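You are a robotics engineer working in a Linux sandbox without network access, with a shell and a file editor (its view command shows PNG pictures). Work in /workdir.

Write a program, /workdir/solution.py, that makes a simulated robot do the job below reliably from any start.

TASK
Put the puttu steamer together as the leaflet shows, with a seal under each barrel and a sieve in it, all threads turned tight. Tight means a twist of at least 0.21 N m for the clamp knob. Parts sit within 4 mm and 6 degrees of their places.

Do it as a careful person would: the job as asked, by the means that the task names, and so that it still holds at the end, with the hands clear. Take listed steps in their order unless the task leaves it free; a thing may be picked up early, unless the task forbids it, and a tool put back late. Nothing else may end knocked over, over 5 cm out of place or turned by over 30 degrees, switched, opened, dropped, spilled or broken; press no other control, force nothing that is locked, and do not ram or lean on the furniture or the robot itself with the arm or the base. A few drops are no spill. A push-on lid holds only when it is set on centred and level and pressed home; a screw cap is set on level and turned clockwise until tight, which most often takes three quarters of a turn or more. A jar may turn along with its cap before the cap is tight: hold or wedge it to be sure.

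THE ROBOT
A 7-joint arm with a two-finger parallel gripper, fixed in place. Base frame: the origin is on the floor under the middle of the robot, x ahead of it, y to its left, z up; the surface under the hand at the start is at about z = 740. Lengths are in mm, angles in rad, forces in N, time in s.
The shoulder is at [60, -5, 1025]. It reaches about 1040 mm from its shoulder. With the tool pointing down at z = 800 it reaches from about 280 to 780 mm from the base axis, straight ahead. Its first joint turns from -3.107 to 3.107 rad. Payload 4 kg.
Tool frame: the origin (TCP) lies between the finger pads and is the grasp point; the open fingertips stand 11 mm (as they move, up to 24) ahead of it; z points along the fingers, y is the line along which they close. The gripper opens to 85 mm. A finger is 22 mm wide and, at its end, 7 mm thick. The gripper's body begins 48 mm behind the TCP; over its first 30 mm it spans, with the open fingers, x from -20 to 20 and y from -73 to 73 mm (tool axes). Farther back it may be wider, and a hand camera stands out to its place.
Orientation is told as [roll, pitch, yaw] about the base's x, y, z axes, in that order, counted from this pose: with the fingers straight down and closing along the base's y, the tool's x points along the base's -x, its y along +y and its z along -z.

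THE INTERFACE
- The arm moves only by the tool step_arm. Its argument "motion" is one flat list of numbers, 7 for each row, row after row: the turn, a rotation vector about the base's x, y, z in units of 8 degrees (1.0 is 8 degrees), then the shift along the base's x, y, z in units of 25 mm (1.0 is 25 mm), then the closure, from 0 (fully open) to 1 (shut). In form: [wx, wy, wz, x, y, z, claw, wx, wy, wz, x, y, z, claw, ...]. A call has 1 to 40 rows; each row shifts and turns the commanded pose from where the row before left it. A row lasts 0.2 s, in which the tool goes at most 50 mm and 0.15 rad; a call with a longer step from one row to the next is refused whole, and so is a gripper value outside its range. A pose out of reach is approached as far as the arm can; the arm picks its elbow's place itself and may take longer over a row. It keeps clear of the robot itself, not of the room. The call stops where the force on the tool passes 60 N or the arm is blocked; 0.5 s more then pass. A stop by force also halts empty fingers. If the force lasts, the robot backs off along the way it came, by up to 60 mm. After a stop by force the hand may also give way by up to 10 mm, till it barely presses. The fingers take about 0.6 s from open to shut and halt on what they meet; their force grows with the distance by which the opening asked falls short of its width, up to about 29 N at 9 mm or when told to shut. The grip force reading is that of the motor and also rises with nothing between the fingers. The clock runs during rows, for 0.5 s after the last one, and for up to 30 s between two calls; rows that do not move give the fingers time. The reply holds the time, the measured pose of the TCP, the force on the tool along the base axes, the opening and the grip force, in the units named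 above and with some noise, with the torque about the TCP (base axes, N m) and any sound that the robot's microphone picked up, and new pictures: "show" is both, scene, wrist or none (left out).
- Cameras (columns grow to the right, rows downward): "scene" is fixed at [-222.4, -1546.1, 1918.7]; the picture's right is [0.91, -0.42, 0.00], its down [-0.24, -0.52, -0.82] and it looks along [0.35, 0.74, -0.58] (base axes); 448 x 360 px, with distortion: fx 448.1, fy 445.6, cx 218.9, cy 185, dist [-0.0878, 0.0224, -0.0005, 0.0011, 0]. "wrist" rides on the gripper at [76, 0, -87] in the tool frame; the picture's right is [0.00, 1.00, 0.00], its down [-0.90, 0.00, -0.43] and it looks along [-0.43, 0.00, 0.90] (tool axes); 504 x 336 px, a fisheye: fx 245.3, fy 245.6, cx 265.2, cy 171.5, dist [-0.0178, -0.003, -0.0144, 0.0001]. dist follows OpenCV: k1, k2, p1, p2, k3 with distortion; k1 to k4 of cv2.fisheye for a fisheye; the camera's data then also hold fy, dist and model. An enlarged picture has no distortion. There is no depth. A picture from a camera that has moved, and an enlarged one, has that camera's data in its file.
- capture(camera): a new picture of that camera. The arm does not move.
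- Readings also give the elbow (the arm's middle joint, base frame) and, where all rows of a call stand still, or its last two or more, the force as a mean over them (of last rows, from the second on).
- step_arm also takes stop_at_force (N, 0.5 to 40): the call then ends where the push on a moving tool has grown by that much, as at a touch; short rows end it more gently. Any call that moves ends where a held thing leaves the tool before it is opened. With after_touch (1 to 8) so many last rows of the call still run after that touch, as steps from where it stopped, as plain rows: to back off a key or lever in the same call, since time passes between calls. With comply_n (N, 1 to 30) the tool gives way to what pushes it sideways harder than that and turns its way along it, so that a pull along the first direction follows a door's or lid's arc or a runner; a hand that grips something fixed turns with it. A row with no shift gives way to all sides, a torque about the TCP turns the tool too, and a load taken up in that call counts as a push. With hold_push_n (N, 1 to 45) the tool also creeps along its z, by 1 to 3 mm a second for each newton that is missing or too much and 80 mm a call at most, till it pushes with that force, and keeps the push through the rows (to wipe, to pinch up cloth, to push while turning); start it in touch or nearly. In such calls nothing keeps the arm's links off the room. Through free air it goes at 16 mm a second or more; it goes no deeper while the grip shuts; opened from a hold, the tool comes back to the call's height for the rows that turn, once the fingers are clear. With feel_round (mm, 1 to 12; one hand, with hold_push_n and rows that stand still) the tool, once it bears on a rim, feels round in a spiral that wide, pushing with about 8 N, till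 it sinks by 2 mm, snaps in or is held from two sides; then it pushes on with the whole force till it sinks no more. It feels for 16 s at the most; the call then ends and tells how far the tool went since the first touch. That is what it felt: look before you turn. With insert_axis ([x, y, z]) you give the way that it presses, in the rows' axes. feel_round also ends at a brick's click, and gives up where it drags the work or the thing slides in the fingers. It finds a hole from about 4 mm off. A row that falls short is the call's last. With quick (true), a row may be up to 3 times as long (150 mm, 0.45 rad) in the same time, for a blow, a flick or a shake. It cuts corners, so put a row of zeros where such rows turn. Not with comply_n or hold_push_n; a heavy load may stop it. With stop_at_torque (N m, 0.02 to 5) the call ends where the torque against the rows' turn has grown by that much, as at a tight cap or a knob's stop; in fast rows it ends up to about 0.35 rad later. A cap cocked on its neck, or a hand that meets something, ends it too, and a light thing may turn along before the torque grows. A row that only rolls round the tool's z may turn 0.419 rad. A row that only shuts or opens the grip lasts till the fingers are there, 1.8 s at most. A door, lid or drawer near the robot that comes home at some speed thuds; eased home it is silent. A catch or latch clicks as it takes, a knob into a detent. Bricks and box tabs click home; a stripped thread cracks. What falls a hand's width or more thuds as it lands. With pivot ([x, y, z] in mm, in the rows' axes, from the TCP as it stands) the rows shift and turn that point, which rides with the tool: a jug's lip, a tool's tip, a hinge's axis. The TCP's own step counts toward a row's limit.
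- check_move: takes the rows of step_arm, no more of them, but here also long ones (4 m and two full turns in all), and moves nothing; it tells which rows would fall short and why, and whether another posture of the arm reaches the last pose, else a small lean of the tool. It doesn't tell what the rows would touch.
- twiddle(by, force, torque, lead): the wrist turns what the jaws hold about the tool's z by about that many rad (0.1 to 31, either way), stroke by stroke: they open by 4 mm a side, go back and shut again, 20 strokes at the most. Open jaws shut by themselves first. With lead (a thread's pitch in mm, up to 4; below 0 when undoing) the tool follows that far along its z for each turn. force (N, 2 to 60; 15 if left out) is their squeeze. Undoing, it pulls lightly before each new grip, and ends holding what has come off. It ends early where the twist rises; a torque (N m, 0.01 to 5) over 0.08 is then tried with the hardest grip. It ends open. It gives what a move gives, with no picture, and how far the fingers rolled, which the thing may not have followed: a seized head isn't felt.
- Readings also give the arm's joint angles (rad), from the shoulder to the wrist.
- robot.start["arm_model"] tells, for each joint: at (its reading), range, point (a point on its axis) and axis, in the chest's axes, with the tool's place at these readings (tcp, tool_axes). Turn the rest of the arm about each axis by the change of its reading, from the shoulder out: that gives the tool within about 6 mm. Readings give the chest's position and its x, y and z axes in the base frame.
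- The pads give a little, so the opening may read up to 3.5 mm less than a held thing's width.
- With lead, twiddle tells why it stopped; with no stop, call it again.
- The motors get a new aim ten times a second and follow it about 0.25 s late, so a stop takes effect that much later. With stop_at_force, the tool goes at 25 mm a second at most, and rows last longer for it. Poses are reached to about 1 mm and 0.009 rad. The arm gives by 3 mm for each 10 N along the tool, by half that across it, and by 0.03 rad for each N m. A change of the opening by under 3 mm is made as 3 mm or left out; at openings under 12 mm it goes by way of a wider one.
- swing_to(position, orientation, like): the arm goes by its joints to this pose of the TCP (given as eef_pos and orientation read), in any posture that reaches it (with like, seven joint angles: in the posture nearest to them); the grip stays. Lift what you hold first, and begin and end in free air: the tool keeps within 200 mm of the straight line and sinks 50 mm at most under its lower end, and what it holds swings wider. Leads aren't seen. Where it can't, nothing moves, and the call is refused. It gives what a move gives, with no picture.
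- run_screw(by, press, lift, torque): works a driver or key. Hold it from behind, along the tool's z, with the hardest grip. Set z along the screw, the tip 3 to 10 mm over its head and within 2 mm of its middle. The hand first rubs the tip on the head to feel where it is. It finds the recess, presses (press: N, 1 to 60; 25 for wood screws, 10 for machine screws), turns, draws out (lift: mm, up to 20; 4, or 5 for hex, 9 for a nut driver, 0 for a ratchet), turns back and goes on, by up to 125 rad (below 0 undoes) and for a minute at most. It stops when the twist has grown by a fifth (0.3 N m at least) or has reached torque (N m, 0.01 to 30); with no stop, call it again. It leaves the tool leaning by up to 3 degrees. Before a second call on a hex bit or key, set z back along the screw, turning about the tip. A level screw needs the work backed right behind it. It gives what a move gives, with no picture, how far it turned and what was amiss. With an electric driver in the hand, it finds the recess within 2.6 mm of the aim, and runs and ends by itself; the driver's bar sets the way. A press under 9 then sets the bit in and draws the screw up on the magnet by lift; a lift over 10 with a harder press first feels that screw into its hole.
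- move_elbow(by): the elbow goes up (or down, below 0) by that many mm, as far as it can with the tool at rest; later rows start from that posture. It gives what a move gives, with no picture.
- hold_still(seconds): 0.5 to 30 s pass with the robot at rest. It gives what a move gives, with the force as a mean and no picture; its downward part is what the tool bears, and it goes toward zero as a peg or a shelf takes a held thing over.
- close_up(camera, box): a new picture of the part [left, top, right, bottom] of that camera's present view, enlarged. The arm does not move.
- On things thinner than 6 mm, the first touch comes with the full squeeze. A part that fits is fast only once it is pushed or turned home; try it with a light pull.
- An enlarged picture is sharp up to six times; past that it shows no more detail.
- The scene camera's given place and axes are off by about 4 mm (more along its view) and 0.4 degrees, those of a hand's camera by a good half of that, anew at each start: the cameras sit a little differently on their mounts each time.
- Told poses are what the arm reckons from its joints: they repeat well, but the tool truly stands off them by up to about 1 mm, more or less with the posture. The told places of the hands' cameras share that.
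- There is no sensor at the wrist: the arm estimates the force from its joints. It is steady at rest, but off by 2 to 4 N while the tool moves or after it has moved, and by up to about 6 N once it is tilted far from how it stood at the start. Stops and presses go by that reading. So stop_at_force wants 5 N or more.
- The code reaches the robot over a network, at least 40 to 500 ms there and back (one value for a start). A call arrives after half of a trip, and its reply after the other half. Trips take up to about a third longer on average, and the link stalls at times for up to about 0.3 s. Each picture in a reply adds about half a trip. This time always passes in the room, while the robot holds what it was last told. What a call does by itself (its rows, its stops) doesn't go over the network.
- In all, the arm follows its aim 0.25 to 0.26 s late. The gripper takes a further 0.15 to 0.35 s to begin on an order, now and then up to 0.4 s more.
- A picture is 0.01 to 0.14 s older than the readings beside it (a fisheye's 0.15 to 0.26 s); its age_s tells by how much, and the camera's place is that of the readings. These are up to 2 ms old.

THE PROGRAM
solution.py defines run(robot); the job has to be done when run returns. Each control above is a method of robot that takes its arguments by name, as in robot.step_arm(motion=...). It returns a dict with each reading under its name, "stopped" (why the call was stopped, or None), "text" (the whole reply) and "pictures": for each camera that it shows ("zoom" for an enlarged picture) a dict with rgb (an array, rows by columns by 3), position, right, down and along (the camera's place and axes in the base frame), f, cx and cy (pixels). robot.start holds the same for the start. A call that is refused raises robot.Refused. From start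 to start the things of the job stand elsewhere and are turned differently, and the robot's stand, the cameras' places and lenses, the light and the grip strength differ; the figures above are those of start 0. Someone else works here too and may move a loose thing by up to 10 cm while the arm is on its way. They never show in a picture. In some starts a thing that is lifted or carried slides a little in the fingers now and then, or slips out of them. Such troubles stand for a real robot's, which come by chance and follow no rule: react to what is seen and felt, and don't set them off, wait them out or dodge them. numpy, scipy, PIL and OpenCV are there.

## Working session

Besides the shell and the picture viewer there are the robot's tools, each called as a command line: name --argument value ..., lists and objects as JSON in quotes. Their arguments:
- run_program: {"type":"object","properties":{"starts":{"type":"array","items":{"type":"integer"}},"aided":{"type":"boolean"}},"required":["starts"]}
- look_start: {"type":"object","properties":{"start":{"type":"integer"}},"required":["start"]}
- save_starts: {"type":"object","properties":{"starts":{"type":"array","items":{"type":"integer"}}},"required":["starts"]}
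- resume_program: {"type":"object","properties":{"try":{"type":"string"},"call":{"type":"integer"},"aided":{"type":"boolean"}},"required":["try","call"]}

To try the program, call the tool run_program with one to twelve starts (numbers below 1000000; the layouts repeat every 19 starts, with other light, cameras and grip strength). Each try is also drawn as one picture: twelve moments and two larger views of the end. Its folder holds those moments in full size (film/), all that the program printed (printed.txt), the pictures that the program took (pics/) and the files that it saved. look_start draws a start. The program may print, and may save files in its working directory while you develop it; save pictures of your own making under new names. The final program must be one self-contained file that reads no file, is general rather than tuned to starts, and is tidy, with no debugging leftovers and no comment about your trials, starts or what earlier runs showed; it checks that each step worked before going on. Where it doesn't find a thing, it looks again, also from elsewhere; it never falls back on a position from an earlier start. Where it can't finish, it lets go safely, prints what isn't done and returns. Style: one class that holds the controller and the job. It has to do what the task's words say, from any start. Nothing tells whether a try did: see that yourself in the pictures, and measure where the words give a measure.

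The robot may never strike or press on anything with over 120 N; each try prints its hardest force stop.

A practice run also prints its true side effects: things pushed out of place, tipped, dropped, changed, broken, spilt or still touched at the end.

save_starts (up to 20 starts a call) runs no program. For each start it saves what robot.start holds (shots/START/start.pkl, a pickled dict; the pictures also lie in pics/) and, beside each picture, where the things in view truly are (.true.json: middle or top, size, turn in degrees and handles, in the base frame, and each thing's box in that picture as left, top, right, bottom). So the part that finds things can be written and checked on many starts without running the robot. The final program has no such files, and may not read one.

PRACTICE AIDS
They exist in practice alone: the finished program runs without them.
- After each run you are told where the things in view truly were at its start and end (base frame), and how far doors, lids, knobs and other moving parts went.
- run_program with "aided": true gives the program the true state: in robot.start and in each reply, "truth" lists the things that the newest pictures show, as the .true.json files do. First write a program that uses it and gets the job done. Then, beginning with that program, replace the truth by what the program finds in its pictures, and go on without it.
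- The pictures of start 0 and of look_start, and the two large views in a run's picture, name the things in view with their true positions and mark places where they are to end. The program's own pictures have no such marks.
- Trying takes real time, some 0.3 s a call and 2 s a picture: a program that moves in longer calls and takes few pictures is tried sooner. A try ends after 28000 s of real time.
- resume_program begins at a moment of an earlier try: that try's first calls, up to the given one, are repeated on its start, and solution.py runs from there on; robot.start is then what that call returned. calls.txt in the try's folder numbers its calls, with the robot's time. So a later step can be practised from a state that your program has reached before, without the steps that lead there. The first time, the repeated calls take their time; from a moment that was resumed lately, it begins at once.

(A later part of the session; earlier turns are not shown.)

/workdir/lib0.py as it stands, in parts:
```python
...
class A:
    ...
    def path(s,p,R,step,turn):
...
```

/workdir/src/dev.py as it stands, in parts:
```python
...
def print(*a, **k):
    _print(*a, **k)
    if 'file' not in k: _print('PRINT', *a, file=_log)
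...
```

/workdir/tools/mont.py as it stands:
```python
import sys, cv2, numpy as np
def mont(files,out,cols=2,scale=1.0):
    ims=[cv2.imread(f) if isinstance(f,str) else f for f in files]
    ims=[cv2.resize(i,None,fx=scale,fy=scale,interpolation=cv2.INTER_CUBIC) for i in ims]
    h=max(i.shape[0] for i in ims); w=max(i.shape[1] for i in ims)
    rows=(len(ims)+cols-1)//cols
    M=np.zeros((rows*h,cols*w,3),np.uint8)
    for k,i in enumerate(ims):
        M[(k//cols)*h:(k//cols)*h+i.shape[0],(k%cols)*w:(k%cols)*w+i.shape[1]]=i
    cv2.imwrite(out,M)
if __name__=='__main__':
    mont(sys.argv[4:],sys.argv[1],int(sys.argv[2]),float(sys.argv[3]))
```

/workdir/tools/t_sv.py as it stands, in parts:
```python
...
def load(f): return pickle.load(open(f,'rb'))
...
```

```bash
cd /workdir; cat src/dev.py src/exp3.py; cat tools/show.sh tools/rep.py tools/mk.sh; ls runs | tail -20
```

```text
# ======================= development harness =======================
import pickle as _pk, sys as _sys, os as _os, traceback as _tb, time as _time
np.set_printoptions(precision=2, suppress=True, linewidth=220)
_log = open('log.txt', 'w', buffering=1)
_os.makedirs('fits', exist_ok=True)
_N = {'nozzle seal':'seal','boiler gasket':'gasket','barrel sieve':'sieve','clamp knob':'knob','puttu barrel':'barrel','nozzle deck':'deck','vent weight':'weight','barrel lid':'lid'}
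class _Spy:
    def __init__(s, r): s._r = r; s.start = r.start; s.Refused = r.Refused; s.n = 0; s.truth = None; s.clock = 0
    def __getattr__(s, name):
        f = getattr(s._r, name)
        def g(**kw):
            s.n += 1
            r = f(**kw)
            if r.get('truth') is not None:
                s.truth = r['truth']; seen = s.__dict__.setdefault('seen', [])
                for t in s.truth:
                    c = np.array(t['centre'])
                    if not any(n == t['name'] and np.linalg.norm(c - o) < 8 for n, o in seen):
                        seen.append((t['name'], c))
                        if s.n > 20 and c[2] < 815 and not (s.job.load and _N.get(t['name']) == s.job.load.kind and np.linalg.norm(c - s.job.position) < 140): print('NEWPLACE', f'#{s.n}', t['name'], c, t['tilt'], file=_log)
            s.clock = r.get('clock', s.clock)
            if name == 'step_arm':
                ex = [l[:110] for l in r['text'].split('\n') if not l.startswith(('clock','eef','orien','ft_','torque','grip_','joint','elbow','chest')) and l.strip()]
                g_ = {k: v for k, v in kw.items() if k != 'motion'}
                print(f"  #{s.n} t{s.clock} rows{len(kw['motion'])//7} {g_ or ''} p{r['eef_pos']} F{r['ft_force']} T{r['torque'][2]} w{r['grip_width']} j7 {r['joint angles'][6]} e{np.round(r['elbow']).astype(int).tolist()} {ex or ''}", file=_log)
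                j = s.__dict__.get('job')
                if j and j.load and s.truth and j.load.kind != 'deck':
                    j.read(r); lp = j.load_pose(); mid = lp[:3] + j.axes(lp)[:, 2] * PARTS[j.load.kind].height / 2
                    c = [t for t in s.truth if _N.get(t['name']) == j.load.kind]
                    if c:
                        t = min(c, key=lambda t: np.linalg.norm(t['centre'] - mid)); d = j.rotation.T @ (t['centre'] - mid)
                        if 2.5 < np.linalg.norm(d) < 45 or (np.linalg.norm(d) < 45 and t['tilt'] > 2): print('HELD', f'#{s.n}', j.load.kind, d, 'tilt', t['tilt'], file=_log)
            if name == 'swing_to': print(f"ELBOW #{s.n} t{s.clock} {r['elbow']} {r['eef_pos']} {r['joint angles']} {r['stopped']}", file=_log)
            return r
        return g
_print = print
def print(*a, **k):
    _print(*a, **k)
    if 'file' not in k: _print('PRINT', *a, file=_log)
def _wrap(cls):
    cnt = [0]
    om = cls.measure
    def measure(s, kind, pose, spans, slack):
        t0 = _time.process_time()
        out = om(s, kind, pose, spans, slack); res, share, pic = out
        who = _sys._getframe(1).f_code.co_name; cnt[0] += 1
        tr = ''
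        if s.robot.truth and kind in ORDER:
            c = [np.array(t['centre']) for t in s.robot.truth if _N.get(t['name']) == kind]
            if c:
                c = min(c, key=lambda c: np.hypot(*(c[:2] - res[:2]))) - [0, 0, PARTS[kind].height / 2]
                if kind == 'deck': c = c - 13.6 * s.heading(res[5] + THIRDS)[np.argmin(np.linalg.norm(c - 13.6 * s.heading(res[5] + THIRDS) - res[:3], axis=1))]
                if np.hypot(*(c[:2] - res[:2])) < 30: tr = f'err {res[:3] - c}'
        name = f'{cnt[0]:03d}_{who}_{kind}'
        print(f"FIT {name} #{s.robot.n} share {share:.2f} at {res[:3]} d {res[:3] - pose[:3]} {(res[3:] - pose[3:]) * 57.3} {tr}", file=_log)
        o = s.outline(kind); im = pic['rgb'][:, :, ::-1].copy(); org = s.camera(pic)[0]; ax = s.axes(res)
        o = o[o[:, 6] * np.sum((o[:, 3:6] @ ax.T) * (org - res[:3] - o[:, :3] @ ax.T), 1) >= 0]
        for q in s.project(pic, o[:, :3] @ ax.T + res[:3]):
            if np.all(abs(q) < 2000): cv2.circle(im, tuple(np.round(q).astype(int).tolist()), 1, (0, 255, 255), -1)
        cv2.putText(im, f'{name} {share:.2f}', (4, 22), 0, .7, (0, 255, 0), 2)
        cv2.imwrite(f'fits/{name}.jpg', im)
        _pk.dump(dict(pic=pic, kind=kind, pose=np.array(pose), spans=spans, slack=slack, mount=s.mount.copy(), res=res, share=share, who=who, truth=s.robot.truth, hand=(s.position, s.rotation), width=s.reply['grip_width']), open(f'fits/{name}.pkl', 'wb'))
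        return out
    cls.measure = measure
    def after(name, say):
        o = getattr(cls, name)
        def f(s, *a, **k):
            r = o(s, *a, **k); print(name.upper(), f'#{s.robot.n} t{s.robot.clock}', say(s, r, a), file=_log); return r
        setattr(cls, name, f)
    after('detect', lambda s, r, a: (_pk.dump(a[0], open(f'survey{s.robot.n}.pkl', 'wb')), r, s.steamer, s.missing(), [(t.kind[:3], *t.pose[:2].round().astype(int).tolist()) for t in s.loose])[1:])
    after('calibrate', lambda s, r, a: s.mount)
    after('plan_grasp', lambda s, r, a: (a[0].kind, round(s.radius(a[0].pose)), s.to_polar(a[0].pose[:3], r[0])[3:5], r[1]))
    after('plan_placing', lambda s, r, a: s.to_polar(a[0][:3], r)[3:5])
    after('insert', lambda s, r, a: (s.load.kind, round(s.foot_height(), 1), s.load_pose()[:2] - r[:2]))
    def ms(s, r, a):
        ax = s.axes(r[0]); mid = r[0][:3] + ax[:, 2] * PARTS[a[1]].height / 2
        tr = [(t['centre'], t['tilt']) for t in s.robot.truth or [] if _N.get(t['name']) == a[1] and np.linalg.norm(t['centre'] - mid) < 150]
        _pk.dump(dict(views=[(0, 0, v[0], s.robot.truth or [], 0, 0) for v in a[0]], state={k: v for k, v in s.__dict__.items() if k != 'robot' and not callable(v)}, target=a[2], reach=a[3], keep=1), open(f'stray_{s.robot.n}_{a[1]}.pkl', 'wb'))
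        return a[1], len(a[0]), f'score {r[1]:.2f}', mid, round(np.degrees(np.hypot(*r[0][3:5]))), tr
    after('match_stray', ms)
    after('suspects', lambda s, r, a: r)
    after('plan_rescue', lambda s, r, a: (a[0].kind, s.to_polar(r[0], r[1]), r[2:]))
    after('set_down', lambda s, r, a: s.here())
    def dump(s, r, a):
        d = {k: v for k, v in s.__dict__.items() if k != 'robot' and not callable(v)}; _pk.dump(d, open(f'state{s.robot.n}.pkl', 'wb')); return a
    after('install', dump); after('tighten', dump)
_wrap(SteamerJob)
_RESUME = None
def _state(robot):
    import glob
    best = None
    for f in glob.glob(_RESUME):
        d = _pk.load(open(f, 'rb'))
        e = np.abs(np.array(d['reply']['joint angles']) - robot.start['joint angles']).sum() + np.abs(d['position'] - robot.start['eef_pos']).sum()
        if best is None or e < best[0]: best = (e, f, d)
    print('resume', best[:2], file=_log)
    return best[2]
def run(robot):
    spy = _Spy(robot)
    if _RESUME:
        j = SteamerJob.__new__(SteamerJob); j.__dict__.update(_state(robot)); j.robot = spy
        j.__dict__.setdefault('offered', False); j.__dict__.setdefault('pointing', np.zeros(3)); j.tight = getattr(j, 'tight', False)
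        for t in j.loose: t.__dict__.setdefault('stray', False)
        t0 = j.survey; first = [1]
        j.survey = lambda: None if first and first.pop() else t0()
        j.calibrate = lambda: None; d0 = j.detect; j.pictures = None
        j.detect = lambda p: None if p is None else d0(p)
    else:
        j = SteamerJob(spy)
    spy.job = j
    try:
        j.run()
    except Exception:
        print(_tb.format_exc(), file=_log); print(_tb.format_exc()[-300:])
    t = robot.capture(camera='wrist').get('truth') or []
    print('END', [(x['name'].split()[-1], x['centre'], x['tilt']) for x in t], file=_log)


# ======================= experiment: forced drops =======================
_P = {'gasket': 0, 'deck': 0, 'knob': 0.35, 'weight': 0.6, 'seal': 0.15, 'barrel': 0.4, 'sieve': 0.4, 'lid': 0.4}
_SEED = 2
_run0 = run
def run(robot):
    rng = np.random.default_rng(_SEED + int(abs(robot.start['eef_pos'][0]) * 10))
    done = set(); of = SteamerJob.follow
    def follow(s, way, **guard):
        key = s.load and (s.load.kind, s.fitted[s.load.kind])
        if key and key not in done and _sys._getframe(2).f_code.co_name == 'sight_seat' and _sys._getframe(1).f_code.co_name == 'travel':
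            done.add(key)
            if rng.random() < _P[key[0]]:
                k = min(int(rng.integers(2, 22)), len(way) - 3); rows = []
                for i, polar in enumerate(way[:k + 3]):
                    p, R = s.from_polar(polar)
                    rows += [*Rotation.from_matrix(R @ s.aim[1].T).as_rotvec() / np.radians(8), *(p - s.aim[0]) / 25, 1.0 if i < k else 1 - (s.load.width + 8) / OPEN]
                    s.aim = (p, R)
                s.command('step_arm', motion=[float(v) for v in rows]); s.track(True, False)
                print('DROP', key, f'#{s.robot.n}', k, 'of', len(way), s.position, file=_log)
                s.set_fingers(0)
                if not s.holding(): raise RuntimeError(f'(forced) the {s.load.kind} left the fingers')
                raise RuntimeError('(forced) still held')
        return of(s, way, **guard)
    SteamerJob.follow = follow
    def tighten(s): s.tight = True; s.locate_deck()
    SteamerJob.tighten = tighten
    _run0(robot)
show () 
{ 
    awk -v a=$2 -v b=$3 '{ if (match($0,/#[0-9]+/)) n=substr($0,RSTART+1,RLENGTH-1)+0; if(n>=a && n<=b) print }' runs/${R:-029}_start$1/log.txt | cut -c1-260
}
key () { awk -v a=$2 -v b=$3 '{ if (match($0,/#[0-9]+/)) n=substr($0,RSTART+1,RLENGTH-1)+0; if(n>=a && n<=b) print }' runs/${R:-029}_start$1/log.txt | grep -v "^  #" | cut -c1-${W:-200}; }
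calls () { show $1 $2 $3 | sed "s/\['mean force[^]]*\]'\]//" | cut -c1-${W:-200}; }
"""usage: from rep import *; rep(old,new); meth(name,text); save()"""
import re
P='/workdir/src/main.py'; S=[open(P).read()]
def rep(a,b,n=1):
    assert S[0].count(a)==n,(S[0].count(a),a); S[0]=S[0].replace(a,b)
def span(name):
    m=re.search(r'^(    @staticmethod\n)?    def %s\(.*?(?=^    (def |@|# -----)|^def |\Z)'%name,S[0],re.S|re.M); assert m,name
    return m.span()
def meth(name,text):
    a,b=span(name); t=text.strip('\n'); S[0]=S[0][:a]+(t+'\n\n' if t else '')+S[0][b:]
def add(after,text):
    a,b=span(after); S[0]=S[0][:b]+text.strip('\n')+'\n\n'+S[0][b:]
def save(): open(P,'w').write(re.sub(r'\n+def run\(robot\)','\n\n\ndef run(robot)',S[0]))
cd /workdir; cat src/main.py src/dev.py > solution.py
[ -n "$1" ] && sed -i "s|^_RESUME = None|_RESUME = '/workdir/$1'|" solution.py
python3 -m pyflakes solution.py 2>/dev/null; python3 -c "import ast;ast.parse(open('solution.py').read())"; date
036_start0
036_start1
036_start11
036_start14
036_start16
036_start2
036_start3
036_start4
036_start7
036_start8
037_start1
037_start10
037_start12
037_start15
037_start17
037_start18
037_start2
037_start3
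037_start4
037_start8
```

```bash
cd /workdir; . tools/show.sh; R=037; W=220; for s in 10 12 15; do echo "== $s"; grep -n "PRINT\|DROP\|MATCH_STRAY\|PLAN_RESCUE\|NEWPLACE\|SUSPECTS" runs/037_start$s/log.txt | cut -c1-220 | head -60; done
```

```text
== 10
94:DROP ('knob', 0) #87 9 of 17 [ 313.6 -124.7  888.4]
96:PRINT (forced) the knob left the fingers
108:SUSPECTS #105 t190.0 [array([323.75, -86.25, 740.  ])]
117:MATCH_STRAY #117 t215.5 ('knob', 4, 'score 0.88', array([328.94, -89.62, 751.  ]), 0, [])
126:PLAN_RESCUE #125 t230.1 ('knob', array([ -0.32, 281.87, 768.42,   2.94,   0.1 ,  -0.  ]), (30, 46))
131:PRINT the fingers met something on their way to the knob
143:SUSPECTS #146 t269.2 [array([323.75, -86.25, 740.  ])]
148:MATCH_STRAY #154 t289.4 ('knob', 4, 'score 0.88', array([329.13, -89.5 , 751.  ]), 0, [])
151:PLAN_RESCUE #156 t295.6 ('knob', array([ -0.32, 282.01, 768.42,   2.94,   0.1 ,  -0.  ]), (30, 46))
156:PRINT the fingers met something on their way to the knob
168:SUSPECTS #177 t334.9 [array([323.75, -88.75, 740.  ])]
173:MATCH_STRAY #185 t355.5 ('knob', 4, 'score 0.86', array([329.44, -89.08, 751.  ]), 0, [])
178:PLAN_RESCUE #189 t364.7 ('knob', array([ -0.32, 282.17, 768.42,   2.94,   0.1 ,  -0.  ]), (30, 46))
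183:PRINT the fingers met something on their way to the knob
195:SUSPECTS #210 t404.1 [array([323.75, -86.25, 740.  ])]
200:MATCH_STRAY #218 t424.3 ('knob', 4, 'score 0.87', array([329.57, -89.09, 751.  ]), 0, [])
203:PLAN_RESCUE #220 t430.4 ('knob', array([ -0.32, 282.3 , 768.42,   2.94,   0.1 ,  -0.  ]), (30, 46))
208:PRINT the fingers met something on their way to the knob
220:SUSPECTS #241 t469.3 [array([323.75, -86.25, 740.  ])]
225:MATCH_STRAY #249 t489.5 ('knob', 4, 'score 0.86', array([329.29, -89.46, 751.  ]), 0, [])
232:PLAN_RESCUE #255 t501.4 ('knob', array([ -0.32, 282.15, 768.42,   2.94,   0.1 ,  -0.  ]), (30, 46))
237:PRINT the fingers met something on their way to the knob
249:SUSPECTS #276 t541.0 [array([323.75, -86.25, 740.  ])]
254:MATCH_STRAY #284 t560.8 ('knob', 4, 'score 0.86', array([329.55, -89.41, 751.  ]), 0, [])
257:PLAN_RESCUE #286 t567.1 ('knob', array([ -0.32, 282.38, 768.42,   2.94,   0.1 ,  -0.  ]), (30, 46))
262:PRINT the fingers met something on their way to the knob
274:SUSPECTS #307 t607.3 [array([323.75, -86.25, 740.  ])]
279:MATCH_STRAY #315 t627.6 ('knob', 4, 'score 0.86', array([329.16, -89.58, 751.  ]), 0, [])
286:PLAN_RESCUE #321 t639.6 ('knob', array([ -0.32, 282.06, 768.42,   2.94,   0.1 ,  -0.  ]), (30, 46))
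291:PRINT the fingers met something on their way to the knob
303:SUSPECTS #342 t678.9 [array([323.75, -86.25, 740.  ])]
310:MATCH_STRAY #352 t701.7 ('knob', 4, 'score 0.87', array([329.47, -89.63, 751.  ]), 0, [])
317:PLAN_RESCUE #358 t713.5 ('knob', array([ -0.32, 282.37, 768.42,   2.94,   0.1 ,  -0.  ]), (30, 46))
322:PRINT the fingers met something on their way to the knob
336:SUSPECTS #381 t755.9 [array([323.75, -86.25, 740.  ])]
341:MATCH_STRAY #389 t775.5 ('knob', 4, 'score 0.86', array([329.43, -89.31, 751.  ]), 0, [])
348:PLAN_RESCUE #395 t787.2 ('knob', array([ -0.32, 282.24, 768.42,   2.94,   0.1 ,  -0.  ]), (30, 46))
353:PRINT the fingers met something on their way to the knob
354:PRINT no way on after 10 tries
359:PRINT not done: 3 x seal, 3 x lid, 3 x sieve, 1 x weight, 3 x knob, 3 x barrel, tightening the knobs
== 12
91:DROP ('knob', 0) #81 12 of 15 [ 287.1 -315.9  894.9]
93:PRINT (forced) the knob left the fingers
105:SUSPECTS #99 t188.1 []
110:MATCH_STRAY #107 t207.8 ('knob', 4, 'score 1.36', array([ 285.99, -317.38,  751.02]), 180, [])
113:PLAN_RESCUE #109 t213.8 ('knob', array([ -0.96, 383.13, 767.4 ,   0.61,  -0.5 ,  -0.  ]), (30, 46))
127:PRINT the knob had to be set upright
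149:SUSPECTS #148 t292.3 [array([ 186.25, -573.75,  740.  ])]
154:MATCH_STRAY #156 t314.9 ('knob', 4, 'score 0.93', array([ 185.08, -570.85,  755.01]), 90, [])
227:DROP ('knob', 1) #222 18 of 21 [ 340.7 -502.8  895.4]
229:PRINT (forced) the knob left the fingers
249:SUSPECTS #248 t510.1 [array([ 186.25, -573.75,  740.  ])]
254:MATCH_STRAY #256 t532.4 ('knob', 4, 'score 0.93', array([ 184.94, -570.58,  755.01]), 90, [])
263:MATCH_STRAY #268 t562.3 ('knob', 4, 'score 0.04', array([ 469.4 , -332.63,  770.78]), 23, [])
280:MATCH_STRAY #288 t597.2 ('knob', 4, 'score 1.41', array([ 328.78, -465.79,  837.24]), 177, [([295.0, -322.0, 840.0], 0)])
295:MATCH_STRAY #306 t630.6 ('knob', 4, 'score 1.80', array([ 328.83, -465.31,  838.35]), 174, [([295.0, -322.0, 840.0], 0)])
302:PLAN_RESCUE #312 t642.0 ('knob', array([ -1.05, 537.46, 853.86,   2.83,  -0.  ,   0.  ]), (30, 46))
316:PRINT the knob had to be set upright
336:SUSPECTS #349 t711.2 [array([ 608.75, -258.75,  740.  ]), array([ 186.25, -573.75,  740.  ])]
345:MATCH_STRAY #361 t741.7 ('knob', 4, 'score 1.65', array([ 605.95, -259.7 ,  751.02]), 180, [])
354:MATCH_STRAY #373 t769.4 ('knob', 4, 'score 0.91', array([ 185.14, -571.72,  755.01]), 90, [])
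357:PLAN_RESCUE #375 t776.1 ('knob', array([ -1.36, 589.53, 771.18,   3.16,  -0.2 ,   0.  ]), (30, 46))
371:PRINT the knob had to be set upright
391:SUSPECTS #412 t846.6 [array([ 608.75, -258.75,  740.  ]), array([ 186.25, -598.75,  740.  ])]
400:MATCH_STRAY #424 t877.0 ('knob', 4, 'score 1.58', array([ 605.56, -259.82,  751.02]), 180, [])
409:MATCH_STRAY #436 t905.4 ('knob', 4, 'score 1.04', array([ 184.58, -597.01,  751.  ]), 0, [])
468:PLAN_RESCUE #490 t1043.0 ('knob', array([ -0.43, 605.56, 767.4 ,   4.54,  -0.5 ,  -0.  ]), (30, 46))
482:PRINT the knob had to be set upright
494:SUSPECTS #519 t1105.9 [array([ 583.75, -251.25,  740.  ])]
503:MATCH_STRAY #531 t1134.7 ('knob', 4, 'score 0.89', array([ 580.57, -251.59,  755.01]), 90, [])
510:PLAN_RESCUE #537 t1145.0 ('knob', array([ -0.45, 582.46, 771.18,   3.16,  -0.2 ,   0.  ]), (30, 46))
524:PRINT the knob had to be set upright
544:SUSPECTS #574 t1215.2 [array([ 611.25, -273.75,  740.  ])]
553:MATCH_STRAY #586 t1245.2 ('knob', 4, 'score 0.96', array([ 608.41, -272.86,  751.  ]), 0, [])
570:DROP ('knob', 2) #600 19 of 22 [ 475.3 -367.4  894.7]
572:PRINT (forced) the knob left the fingers
592:SUSPECTS #626 t1312.2 []
601:MATCH_STRAY #638 t1340.9 ('knob', 4, 'score 0.25', array([ 442.86, -305.59,  772.39]), 33, [])
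614:MATCH_STRAY #654 t1371.5 ('knob', 4, 'score 0.19', array([ 285.17, -468.43,  755.01]), 90, [])
627:PRINT the knob is not where it was
649:SUSPECTS #692 t1430.8 []
658:MATCH_STRAY #704 t1460.0 ('knob', 4, 'score 0.14', array([ 455.13, -329.8 ,  771.63]), 27, [])
671:MATCH_STRAY #720 t1490.3 ('knob', 4, 'score 0.19', array([ 285.15, -468.44,  755.01]), 90, [])
682:PRINT the knob is not where it was
702:SUSPECTS #754 t1545.4 []
711:MATCH_STRAY #766 t1574.6 ('knob', 4, 'score 0.04', array([ 455.02, -319.68,  772.83]), 37, [])
724:MATCH_STRAY #782 t1605.0 ('knob', 4, 'score 0.19', array([ 284.89, -467.86,  755.01]), 90, [])
735:PRINT the knob is not where it was
751:SUSPECTS #812 t1655.0 []
762:MATCH_STRAY #826 t1686.7 ('knob', 4, 'score 0.11', array([ 458.7 , -321.03,  773.39]), 48, [])
779:MATCH_STRAY #846 t1721.6 ('knob', 4, 'score 0.19', array([ 284.91, -468.64,  755.01]), 90, [])
792:PRINT the knob is not where it was
814:SUSPECTS #884 t1781.1 []
823:MATCH_STRAY #896 t1810.4 ('knob', 4, 'score 0.05', array([ 461.86, -328.74,  773.51]), 126, [])
836:MATCH_STRAY #912 t1841.0 ('knob', 4, 'score 0.19', array([ 284.49, -468.05,  755.01]), 90, [])
847:PRINT the knob is not where it was
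867:SUSPECTS #946 t1895.9 []
876:MATCH_STRAY #958 t1924.6 ('knob', 4, 'score 0.11', array([ 456.66, -326.87,  771.3 ]), 82, [])
889:MATCH_STRAY #974 t1954.8 ('knob', 4, 'score 0.21', array([ 288.41, -479.08,  760.46]), 86, [])
900:PRINT the knob is not where it was
920:SUSPECTS #1008 t2009.7 []
== 15
42:NEWPLACE #45 clamp knob [ 116. -537.  751.] 0
200:DROP ('knob', 2) #185 6 of 31 [ 217.1 -516.2  847.5]
202:PRINT (forced) the knob left the fingers
214:SUSPECTS #203 t454.4 [array([ 193.75, -523.75,  740.  ])]
219:MATCH_STRAY #211 t476.2 ('knob', 4, 'score 1.01', array([ 193.85, -522.16,  751.  ]), 0, [])
290:DROP ('weight', 0) #275 17 of 20 [ 405.4 -429.7  917.8]
292:PRINT (forced) the weight left the fingers
311:SUSPECTS #305 t682.5 []
320:MATCH_STRAY #317 t712.3 ('weight', 4, 'score 0.70', array([ 399.52, -416.49,  839.01]), 90, [([401.0, -416.0, 839.0], 90)])
329:PRINT no weight is to be seen
353:SUSPECTS #359 t779.7 []
358:MATCH_STRAY #367 t804.8 ('weight', 4, 'score 0.73', array([ 399.5 , -415.63,  836.62]), 89, [([401.0, -416.0, 839.0], 90)])
365:PRINT no weight is to be seen
389:SUSPECTS #407 t869.5 []
394:MATCH_STRAY #415 t893.9 ('weight', 4, 'score 0.74', array([ 400.21, -415.94,  836.38]), 89, [([401.0, -416.0, 839.0], 90)])
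397:PRINT no weight is to be seen
415:SUSPECTS #445 t945.3 []
424:MATCH_STRAY #457 t976.6 ('weight', 4, 'score 0.71', array([ 400.05, -415.64,  836.36]), 86, [([401.0, -416.0, 839.0], 90)])
431:PRINT no weight is to be seen
455:SUSPECTS #497 t1041.5 []
460:MATCH_STRAY #505 t1066.2 ('weight', 4, 'score 0.73', array([ 399.7 , -415.93,  836.96]), 89, [([401.0, -416.0, 839.0], 90)])
467:PRINT no weight is to be seen
493:SUSPECTS #547 t1133.2 []
502:MATCH_STRAY #559 t1163.8 ('weight', 4, 'score 0.73', array([ 399.63, -415.66,  836.15]), 86, [([401.0, -416.0, 839.0], 90)])
511:PRINT no weight is to be seen
537:SUSPECTS #603 t1233.7 []
546:MATCH_STRAY #615 t1264.7 ('weight', 4, 'score 0.74', array([ 400.21, -416.12,  836.4 ]), 91, [([401.0, -416.0, 839.0], 90)])
555:PRINT no weight is to be seen
581:SUSPECTS #659 t1334.5 []
590:MATCH_STRAY #671 t1364.9 ('weight', 4, 'score 0.71', array([ 399.53, -416.29,  839.01]), 90, [([401.0, -416.0, 839.0], 90)])
597:PRINT no weight is to be seen
623:SUSPECTS #713 t1432.1 []
634:MATCH_STRAY #727 t1465.5 ('weight', 4, 'score 0.72', array([ 400.22, -415.89,  836.5 ]), 88, [([401.0, -416.0, 839.0], 90)])
641:PRINT no weight is to be seen
642:PRINT no way on after 10 tries
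646:PRINT not done: 3 x seal, 3 x lid, 3 x sieve, 1 x weight, 3 x barrel
```

```bash
cd /workdir; . tools/show.sh; R=037; W=220; calls 10 117 130; grep DETECT runs/037_start10/log.txt | head -3 | cut -c1-200; cat tools/t_sv.py; cat tools/t_thr.py; ls runs/037_start10/*.pkl | head -20
```

```text
MATCH_STRAY #117 t215.5 ('knob', 4, 'score 0.88', array([328.94, -89.62, 751.  ]), 0, [])
  #118 t218.1 rows2  p[297.8, -111.7, 907.8] F[1.8, 1.2, 0.7] T0.06 w84.7 j7 -1.689 e[126, 31, 1439] 
ELBOW #119 t219.9 [112.0, 7.0, 1442.0] [297.9, -111.6, 907.6] [0.267, 0.113, 0.785, 2.29, -0.113, 0.773, -1.813] None
  #120 t221.0 rows2  p[297.9, -111.5, 907.5] F[0.7, 1.4, 0.9] T0.04 w84.7 j7 -1.813 e[112, 7, 1442] 
ELBOW #121 t222.9 [103.0, -12.0, 1443.0] [297.8, -111.6, 907.4] [-0.133, 0.099, 0.339, 2.279, -0.045, 0.766, -1.906] None
  #122 t223.9 rows2  p[297.7, -111.5, 907.3] F[0.3, 0.0, 0.5] T0.0 w84.7 j7 -1.906 e[103, -11, 1443] 
ELBOW #123 t225.4 [99.0, -20.0, 1443.1] [297.8, -111.5, 907.3] [-0.346, 0.103, 0.106, 2.272, -0.014, 0.766, -1.95] None
  #124 t230.1 rows20  p[434.7, -116.4, 1005.0] F[0.9, 2.2, 0.7] T-0.26 w84.7 j7 -0.003 e[68, -9, 1445] 
FIT 018_locate_deck_deck #125 share 0.77 at [ 448.05 -120.01  824.  ] d [0.01 0.25 0.  ] [ 0.    0.   -0.01] err [-1.14 -0.24  0.  ]
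PLAN_RESCUE #125 t230.1 ('knob', array([ -0.32, 281.87, 768.42,   2.94,   0.1 ,  -0.  ]), (30, 46))
  #126 t231.9 rows2  p[434.7, -116.4, 1005.1] F[0.9, 2.2, 0.8] T-0.25 w84.7 j7 -0.005 e[68, -9, 1445] 
  #127 t235.1 rows10  p[321.8, -85.8, 868.4] F[1.6, 0.7, 0.7] T0.09 w45.9 j7 -0.279 e[127, -28, 1439] 
  #128 t237.7 rows10 {'stop_at_force': 9} p[322.4, -85.9, 827.1] F[0.9, 2.3, 1.4] T-0.03 w45.9 j7 -0.305 e[179, -43, 1426] 
  #129 t241.0 rows14 {'stop_at_force': 9} p[326.0, -87.8, 777.8] F[1.0, 1.2, 0.6] T-0.04 w45.9 j7 -0.318 e[250, -57, 1396] ['stopped in row 13: the force on the tool changed by as much as was asked; the commanded pose no
PRINT the fingers met something on their way to the knob
  #130 t242.0 rows1  p[326.2, -87.9, 778.1] F[0.9, 1.8, 1.2] T-0.02 w54.1 j7 -0.316 e[249, -59, 1396] 
DETECT #20 t28.2 (None, array([ 448.75, -121.25,  740.  ,    0.  ,    0.  ,    3.15]), [], [('dec', 476, 156), ('gas', 486, -369), ('sea', 286, 66), ('sea', 264, 189), ('sea', 271, 314), ('lid', 331, 
DETECT #34 t60.8 (None, array([ 451.25, -118.75,  740.  ,    0.  ,    0.  ,    3.17]), [], [('dec', 479, 159), ('gas', 491, -371), ('sea', 289, 69), ('sea', 266, 191), ('sea', 274, 319), ('lid', 336, 
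DETECT #105 t190.0 (None, array([ 448.04, -120.26,  740.  ,    0.  ,    0.  ,    3.14]), [], [('sea', 266, 191), ('sea', 289, 69), ('sea', 274, 319), ('lid', 334, -439), ('lid', 379, -626), ('lid', 26
import sys,pickle,glob,numpy as np,cv2
sys.path[:0]=['/workdir/src','/workdir/tools']
import main
from mont import mont
def load(f): return pickle.load(open(f,'rb'))
def job(state):
    state.setdefault('pointing',np.zeros(3))
    j=main.SteamerJob.__new__(main.SteamerJob); j.__dict__.update(state); return j
if __name__=='__main__':
    ims=[]
    for f in sys.argv[1:]:
        d=load(f); j=job(d['state'])
        row=[]
        for sw,lean,p,tr,pos,R in d['views']:
            c=j.project(p,np.array(d['target'],float)[None])[0]
            im=cv2.getRectSubPix(p['rgb'][:,:,::-1].copy(),(150,150),tuple(map(float,c)))
            row.append(cv2.resize(im,None,fx=2,fy=2,interpolation=cv2.INTER_CUBIC))
        ims+=(row+[np.zeros_like(row[0])]*5)[:5]
    mont(ims,'/workdir/v/a.png',5,1)
import sys,glob,time,numpy as np
sys.path[:0]=['/workdir/src','/workdir/tools']
from main import *
from t_sv import load,job
from t_stray import N
from concurrent.futures import ProcessPoolExecutor
np.set_printoptions(precision=0,suppress=True,linewidth=200)
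def one(f):
    d=load(f); j=job(d['state']); kind=f.split('_')[-1][:-4]
    V=[v for v in d['views'] if v[1]!=0.44 or len(d['views'])<4]; tgt=np.array(d['target'],float)
    views=[(v[2],j.shades(v[2])) for v in V]
    if not d.get('keep'): j.loose=[x for x in j.loose if np.hypot(*(x.pose[:2]-tgt[:2]))>25]
    pose,s=j.match_stray(views,kind,tgt,d.get('reach',PARTS[kind].height/2+PARTS[kind].radius+25))
    mid=pose[:3]+j.axes(pose)[:,2]*PARTS[kind].height/2
    tr=[t for v in d['views'] for t in v[3] if N.get(t['name'])==kind]
    t=min(tr,key=lambda t:np.linalg.norm(t['centre']-mid)) if tr else None
    e=f"err {mid-t['centre']} /{t['tilt']}" if t and np.linalg.norm(t['centre']-mid)<60 else ''
    return f"{f[5:]:40s} n{len(V)} s {s:.2f} {mid} tilt {np.degrees(np.hypot(*pose[3:5])):.0f} {e}"
if __name__=='__main__':
    fs=[f for a in sys.argv[1:] for f in sorted(glob.glob(a))]; fs.sort(key=lambda f:f.split('_')[-1])
    with ProcessPoolExecutor(4) as ex:
        for t in ex.map(one,fs): print(t)
runs/037_start10/state57.pkl
runs/037_start10/state79.pkl
runs/037_start10/stray_117_knob.pkl
runs/037_start10/stray_154_knob.pkl
runs/037_start10/stray_185_knob.pkl
runs/037_start10/stray_218_knob.pkl
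runs/037_start10/stray_249_knob.pkl
runs/037_start10/stray_284_knob.pkl
runs/037_start10/stray_315_knob.pkl
runs/037_start10/stray_352_knob.pkl
runs/037_start10/stray_389_knob.pkl
runs/037_start10/survey105.pkl
runs/037_start10/survey146.pkl
runs/037_start10/survey177.pkl
runs/037_start10/survey20.pkl
runs/037_start10/survey210.pkl
runs/037_start10/survey241.pkl
runs/037_start10/survey276.pkl
runs/037_start10/survey307.pkl
runs/037_start10/survey34.pkl
```

```bash
cd /workdir; . tools/show.sh; R=037; W=420; sed -n '/#129 /p' runs/037_start10/log.txt; python3 tools/t_sv.py runs/037_start10/stray_117_knob.pkl runs/037_start12/stray_638_knob.pkl runs/037_start12/stray_654_knob.pkl; tail -2 runs/037_start12/log.txt | cut -c1-900; grep DETECT runs/037_start12/log.txt | tail -1 | cut -c1-500
```

```text
  #129 t241.0 rows14 {'stop_at_force': 9} p[326.0, -87.8, 777.8] F[1.0, 1.2, 0.6] T-0.04 w45.9 j7 -0.318 e[250, -57, 1396] ['stopped in row 13: the force on the tool changed by as much as was asked; the commanded pose now lies on the r']
PRINT not done: 3 x seal, 3 x lid, 3 x sieve, 1 x weight, 1 x knob, 3 x barrel, tightening the knobs
END [('gasket', [375.0, -403.0, 819.0], 0), ('deck', [366.0, -394.0, 839.0], 0), ('weight', [453.0, -165.0, 756.0], 0), ('seal', [511.0, -123.0, 744.0], 0), ('barrel', [623.0, 76.0, 808.0], 0), ('sieve', [75.0, -849.0, 792.0], 0), ('lid', [53.0, -495.0, 756.0], 0), ('seal', [392.0, -101.0, 744.0], 0), ('barrel', [726.0, 49.0, 808.0], 0), ('sieve', [170.0, -840.0, 792.0], 0), ('lid', [-62.0, -551.0, 756.0], 0), ('seal', [576.0, -37.0, 744.0], 0), ('barrel', [877.0, -174.0, 808.0], 0), ('sieve', [-27.0, -631.0, 792.0], 0), ('lid', [7.0, -726.0, 756.0], 0), ('knob', [294.0, -322.0, 840.0], 0)]
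DETECT #1008 t2009.7 (None, array([ 375.89, -404.45,  740.  ,    0.  ,    0.  ,    2.36]), [], [('sea', 394, -101), ('sea', 579, -36), ('sea', 511, -124), ('lid', 54, -496), ('lid', 11, -726), ('lid', -61, -554), ('sie', 76, -849), ('sie', 171, -841), ('sie', -26, -634), ('wei', 454, -164), ('kno', 514, -394), ('bar', 726, 51), ('bar', 879, -171), ('bar', 626, 79)])
```

View /workdir/v/a.png

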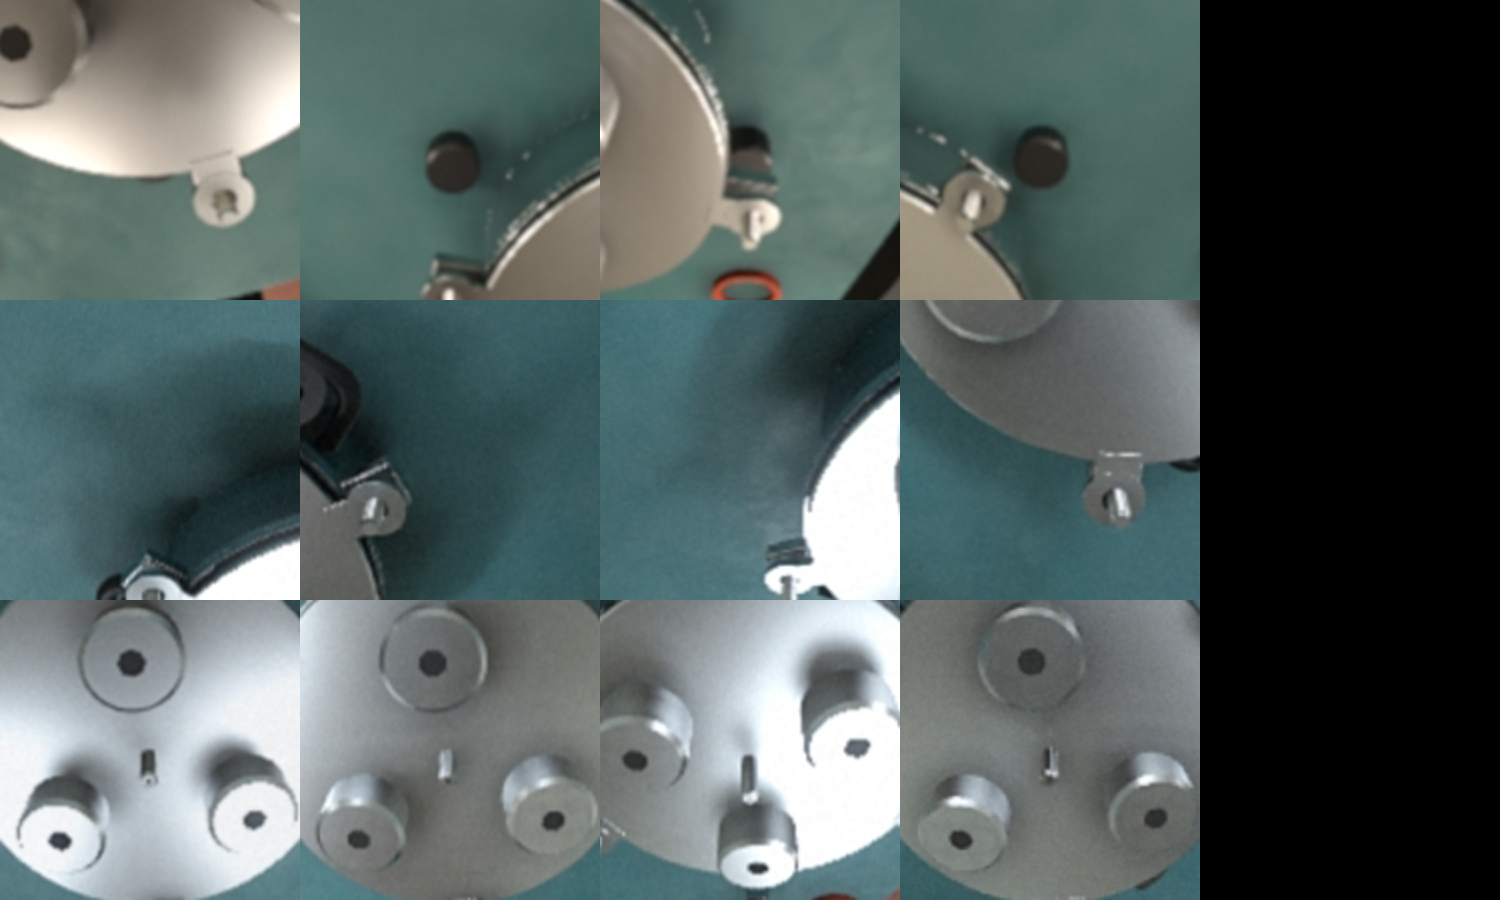

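```bash
cd /workdir; ls runs/037_start12/ | head -40; python3 - <<'E'
import pickle,sys,cv2,numpy as np
sys.path[:0]=['/workdir/tools']
from mont import mont
P=pickle.load(open('runs/037_start12/survey626.pkl','rb'))
print(len(P))
mont([p['rgb'][:,:,::-1].copy() for p in P[:9]],'/workdir/v/a.png',3,1)
E
```

```text
calls.txt
film
film.png
fits
log.txt
pics
printed.txt
solution.py
state210.pkl
state490.pkl
state55.pkl
state73.pkl
stray_1020_knob.pkl
stray_1040_knob.pkl
stray_107_knob.pkl
stray_156_knob.pkl
stray_256_knob.pkl
stray_268_knob.pkl
stray_288_knob.pkl
stray_306_knob.pkl
stray_361_knob.pkl
stray_373_knob.pkl
stray_424_knob.pkl
stray_436_knob.pkl
stray_531_knob.pkl
stray_586_knob.pkl
stray_638_knob.pkl
stray_654_knob.pkl
stray_704_knob.pkl
stray_720_knob.pkl
stray_766_knob.pkl
stray_782_knob.pkl
stray_826_knob.pkl
stray_846_knob.pkl
stray_896_knob.pkl
stray_912_knob.pkl
stray_958_knob.pkl
stray_974_knob.pkl
survey1008.pkl
survey148.pkl
7
```

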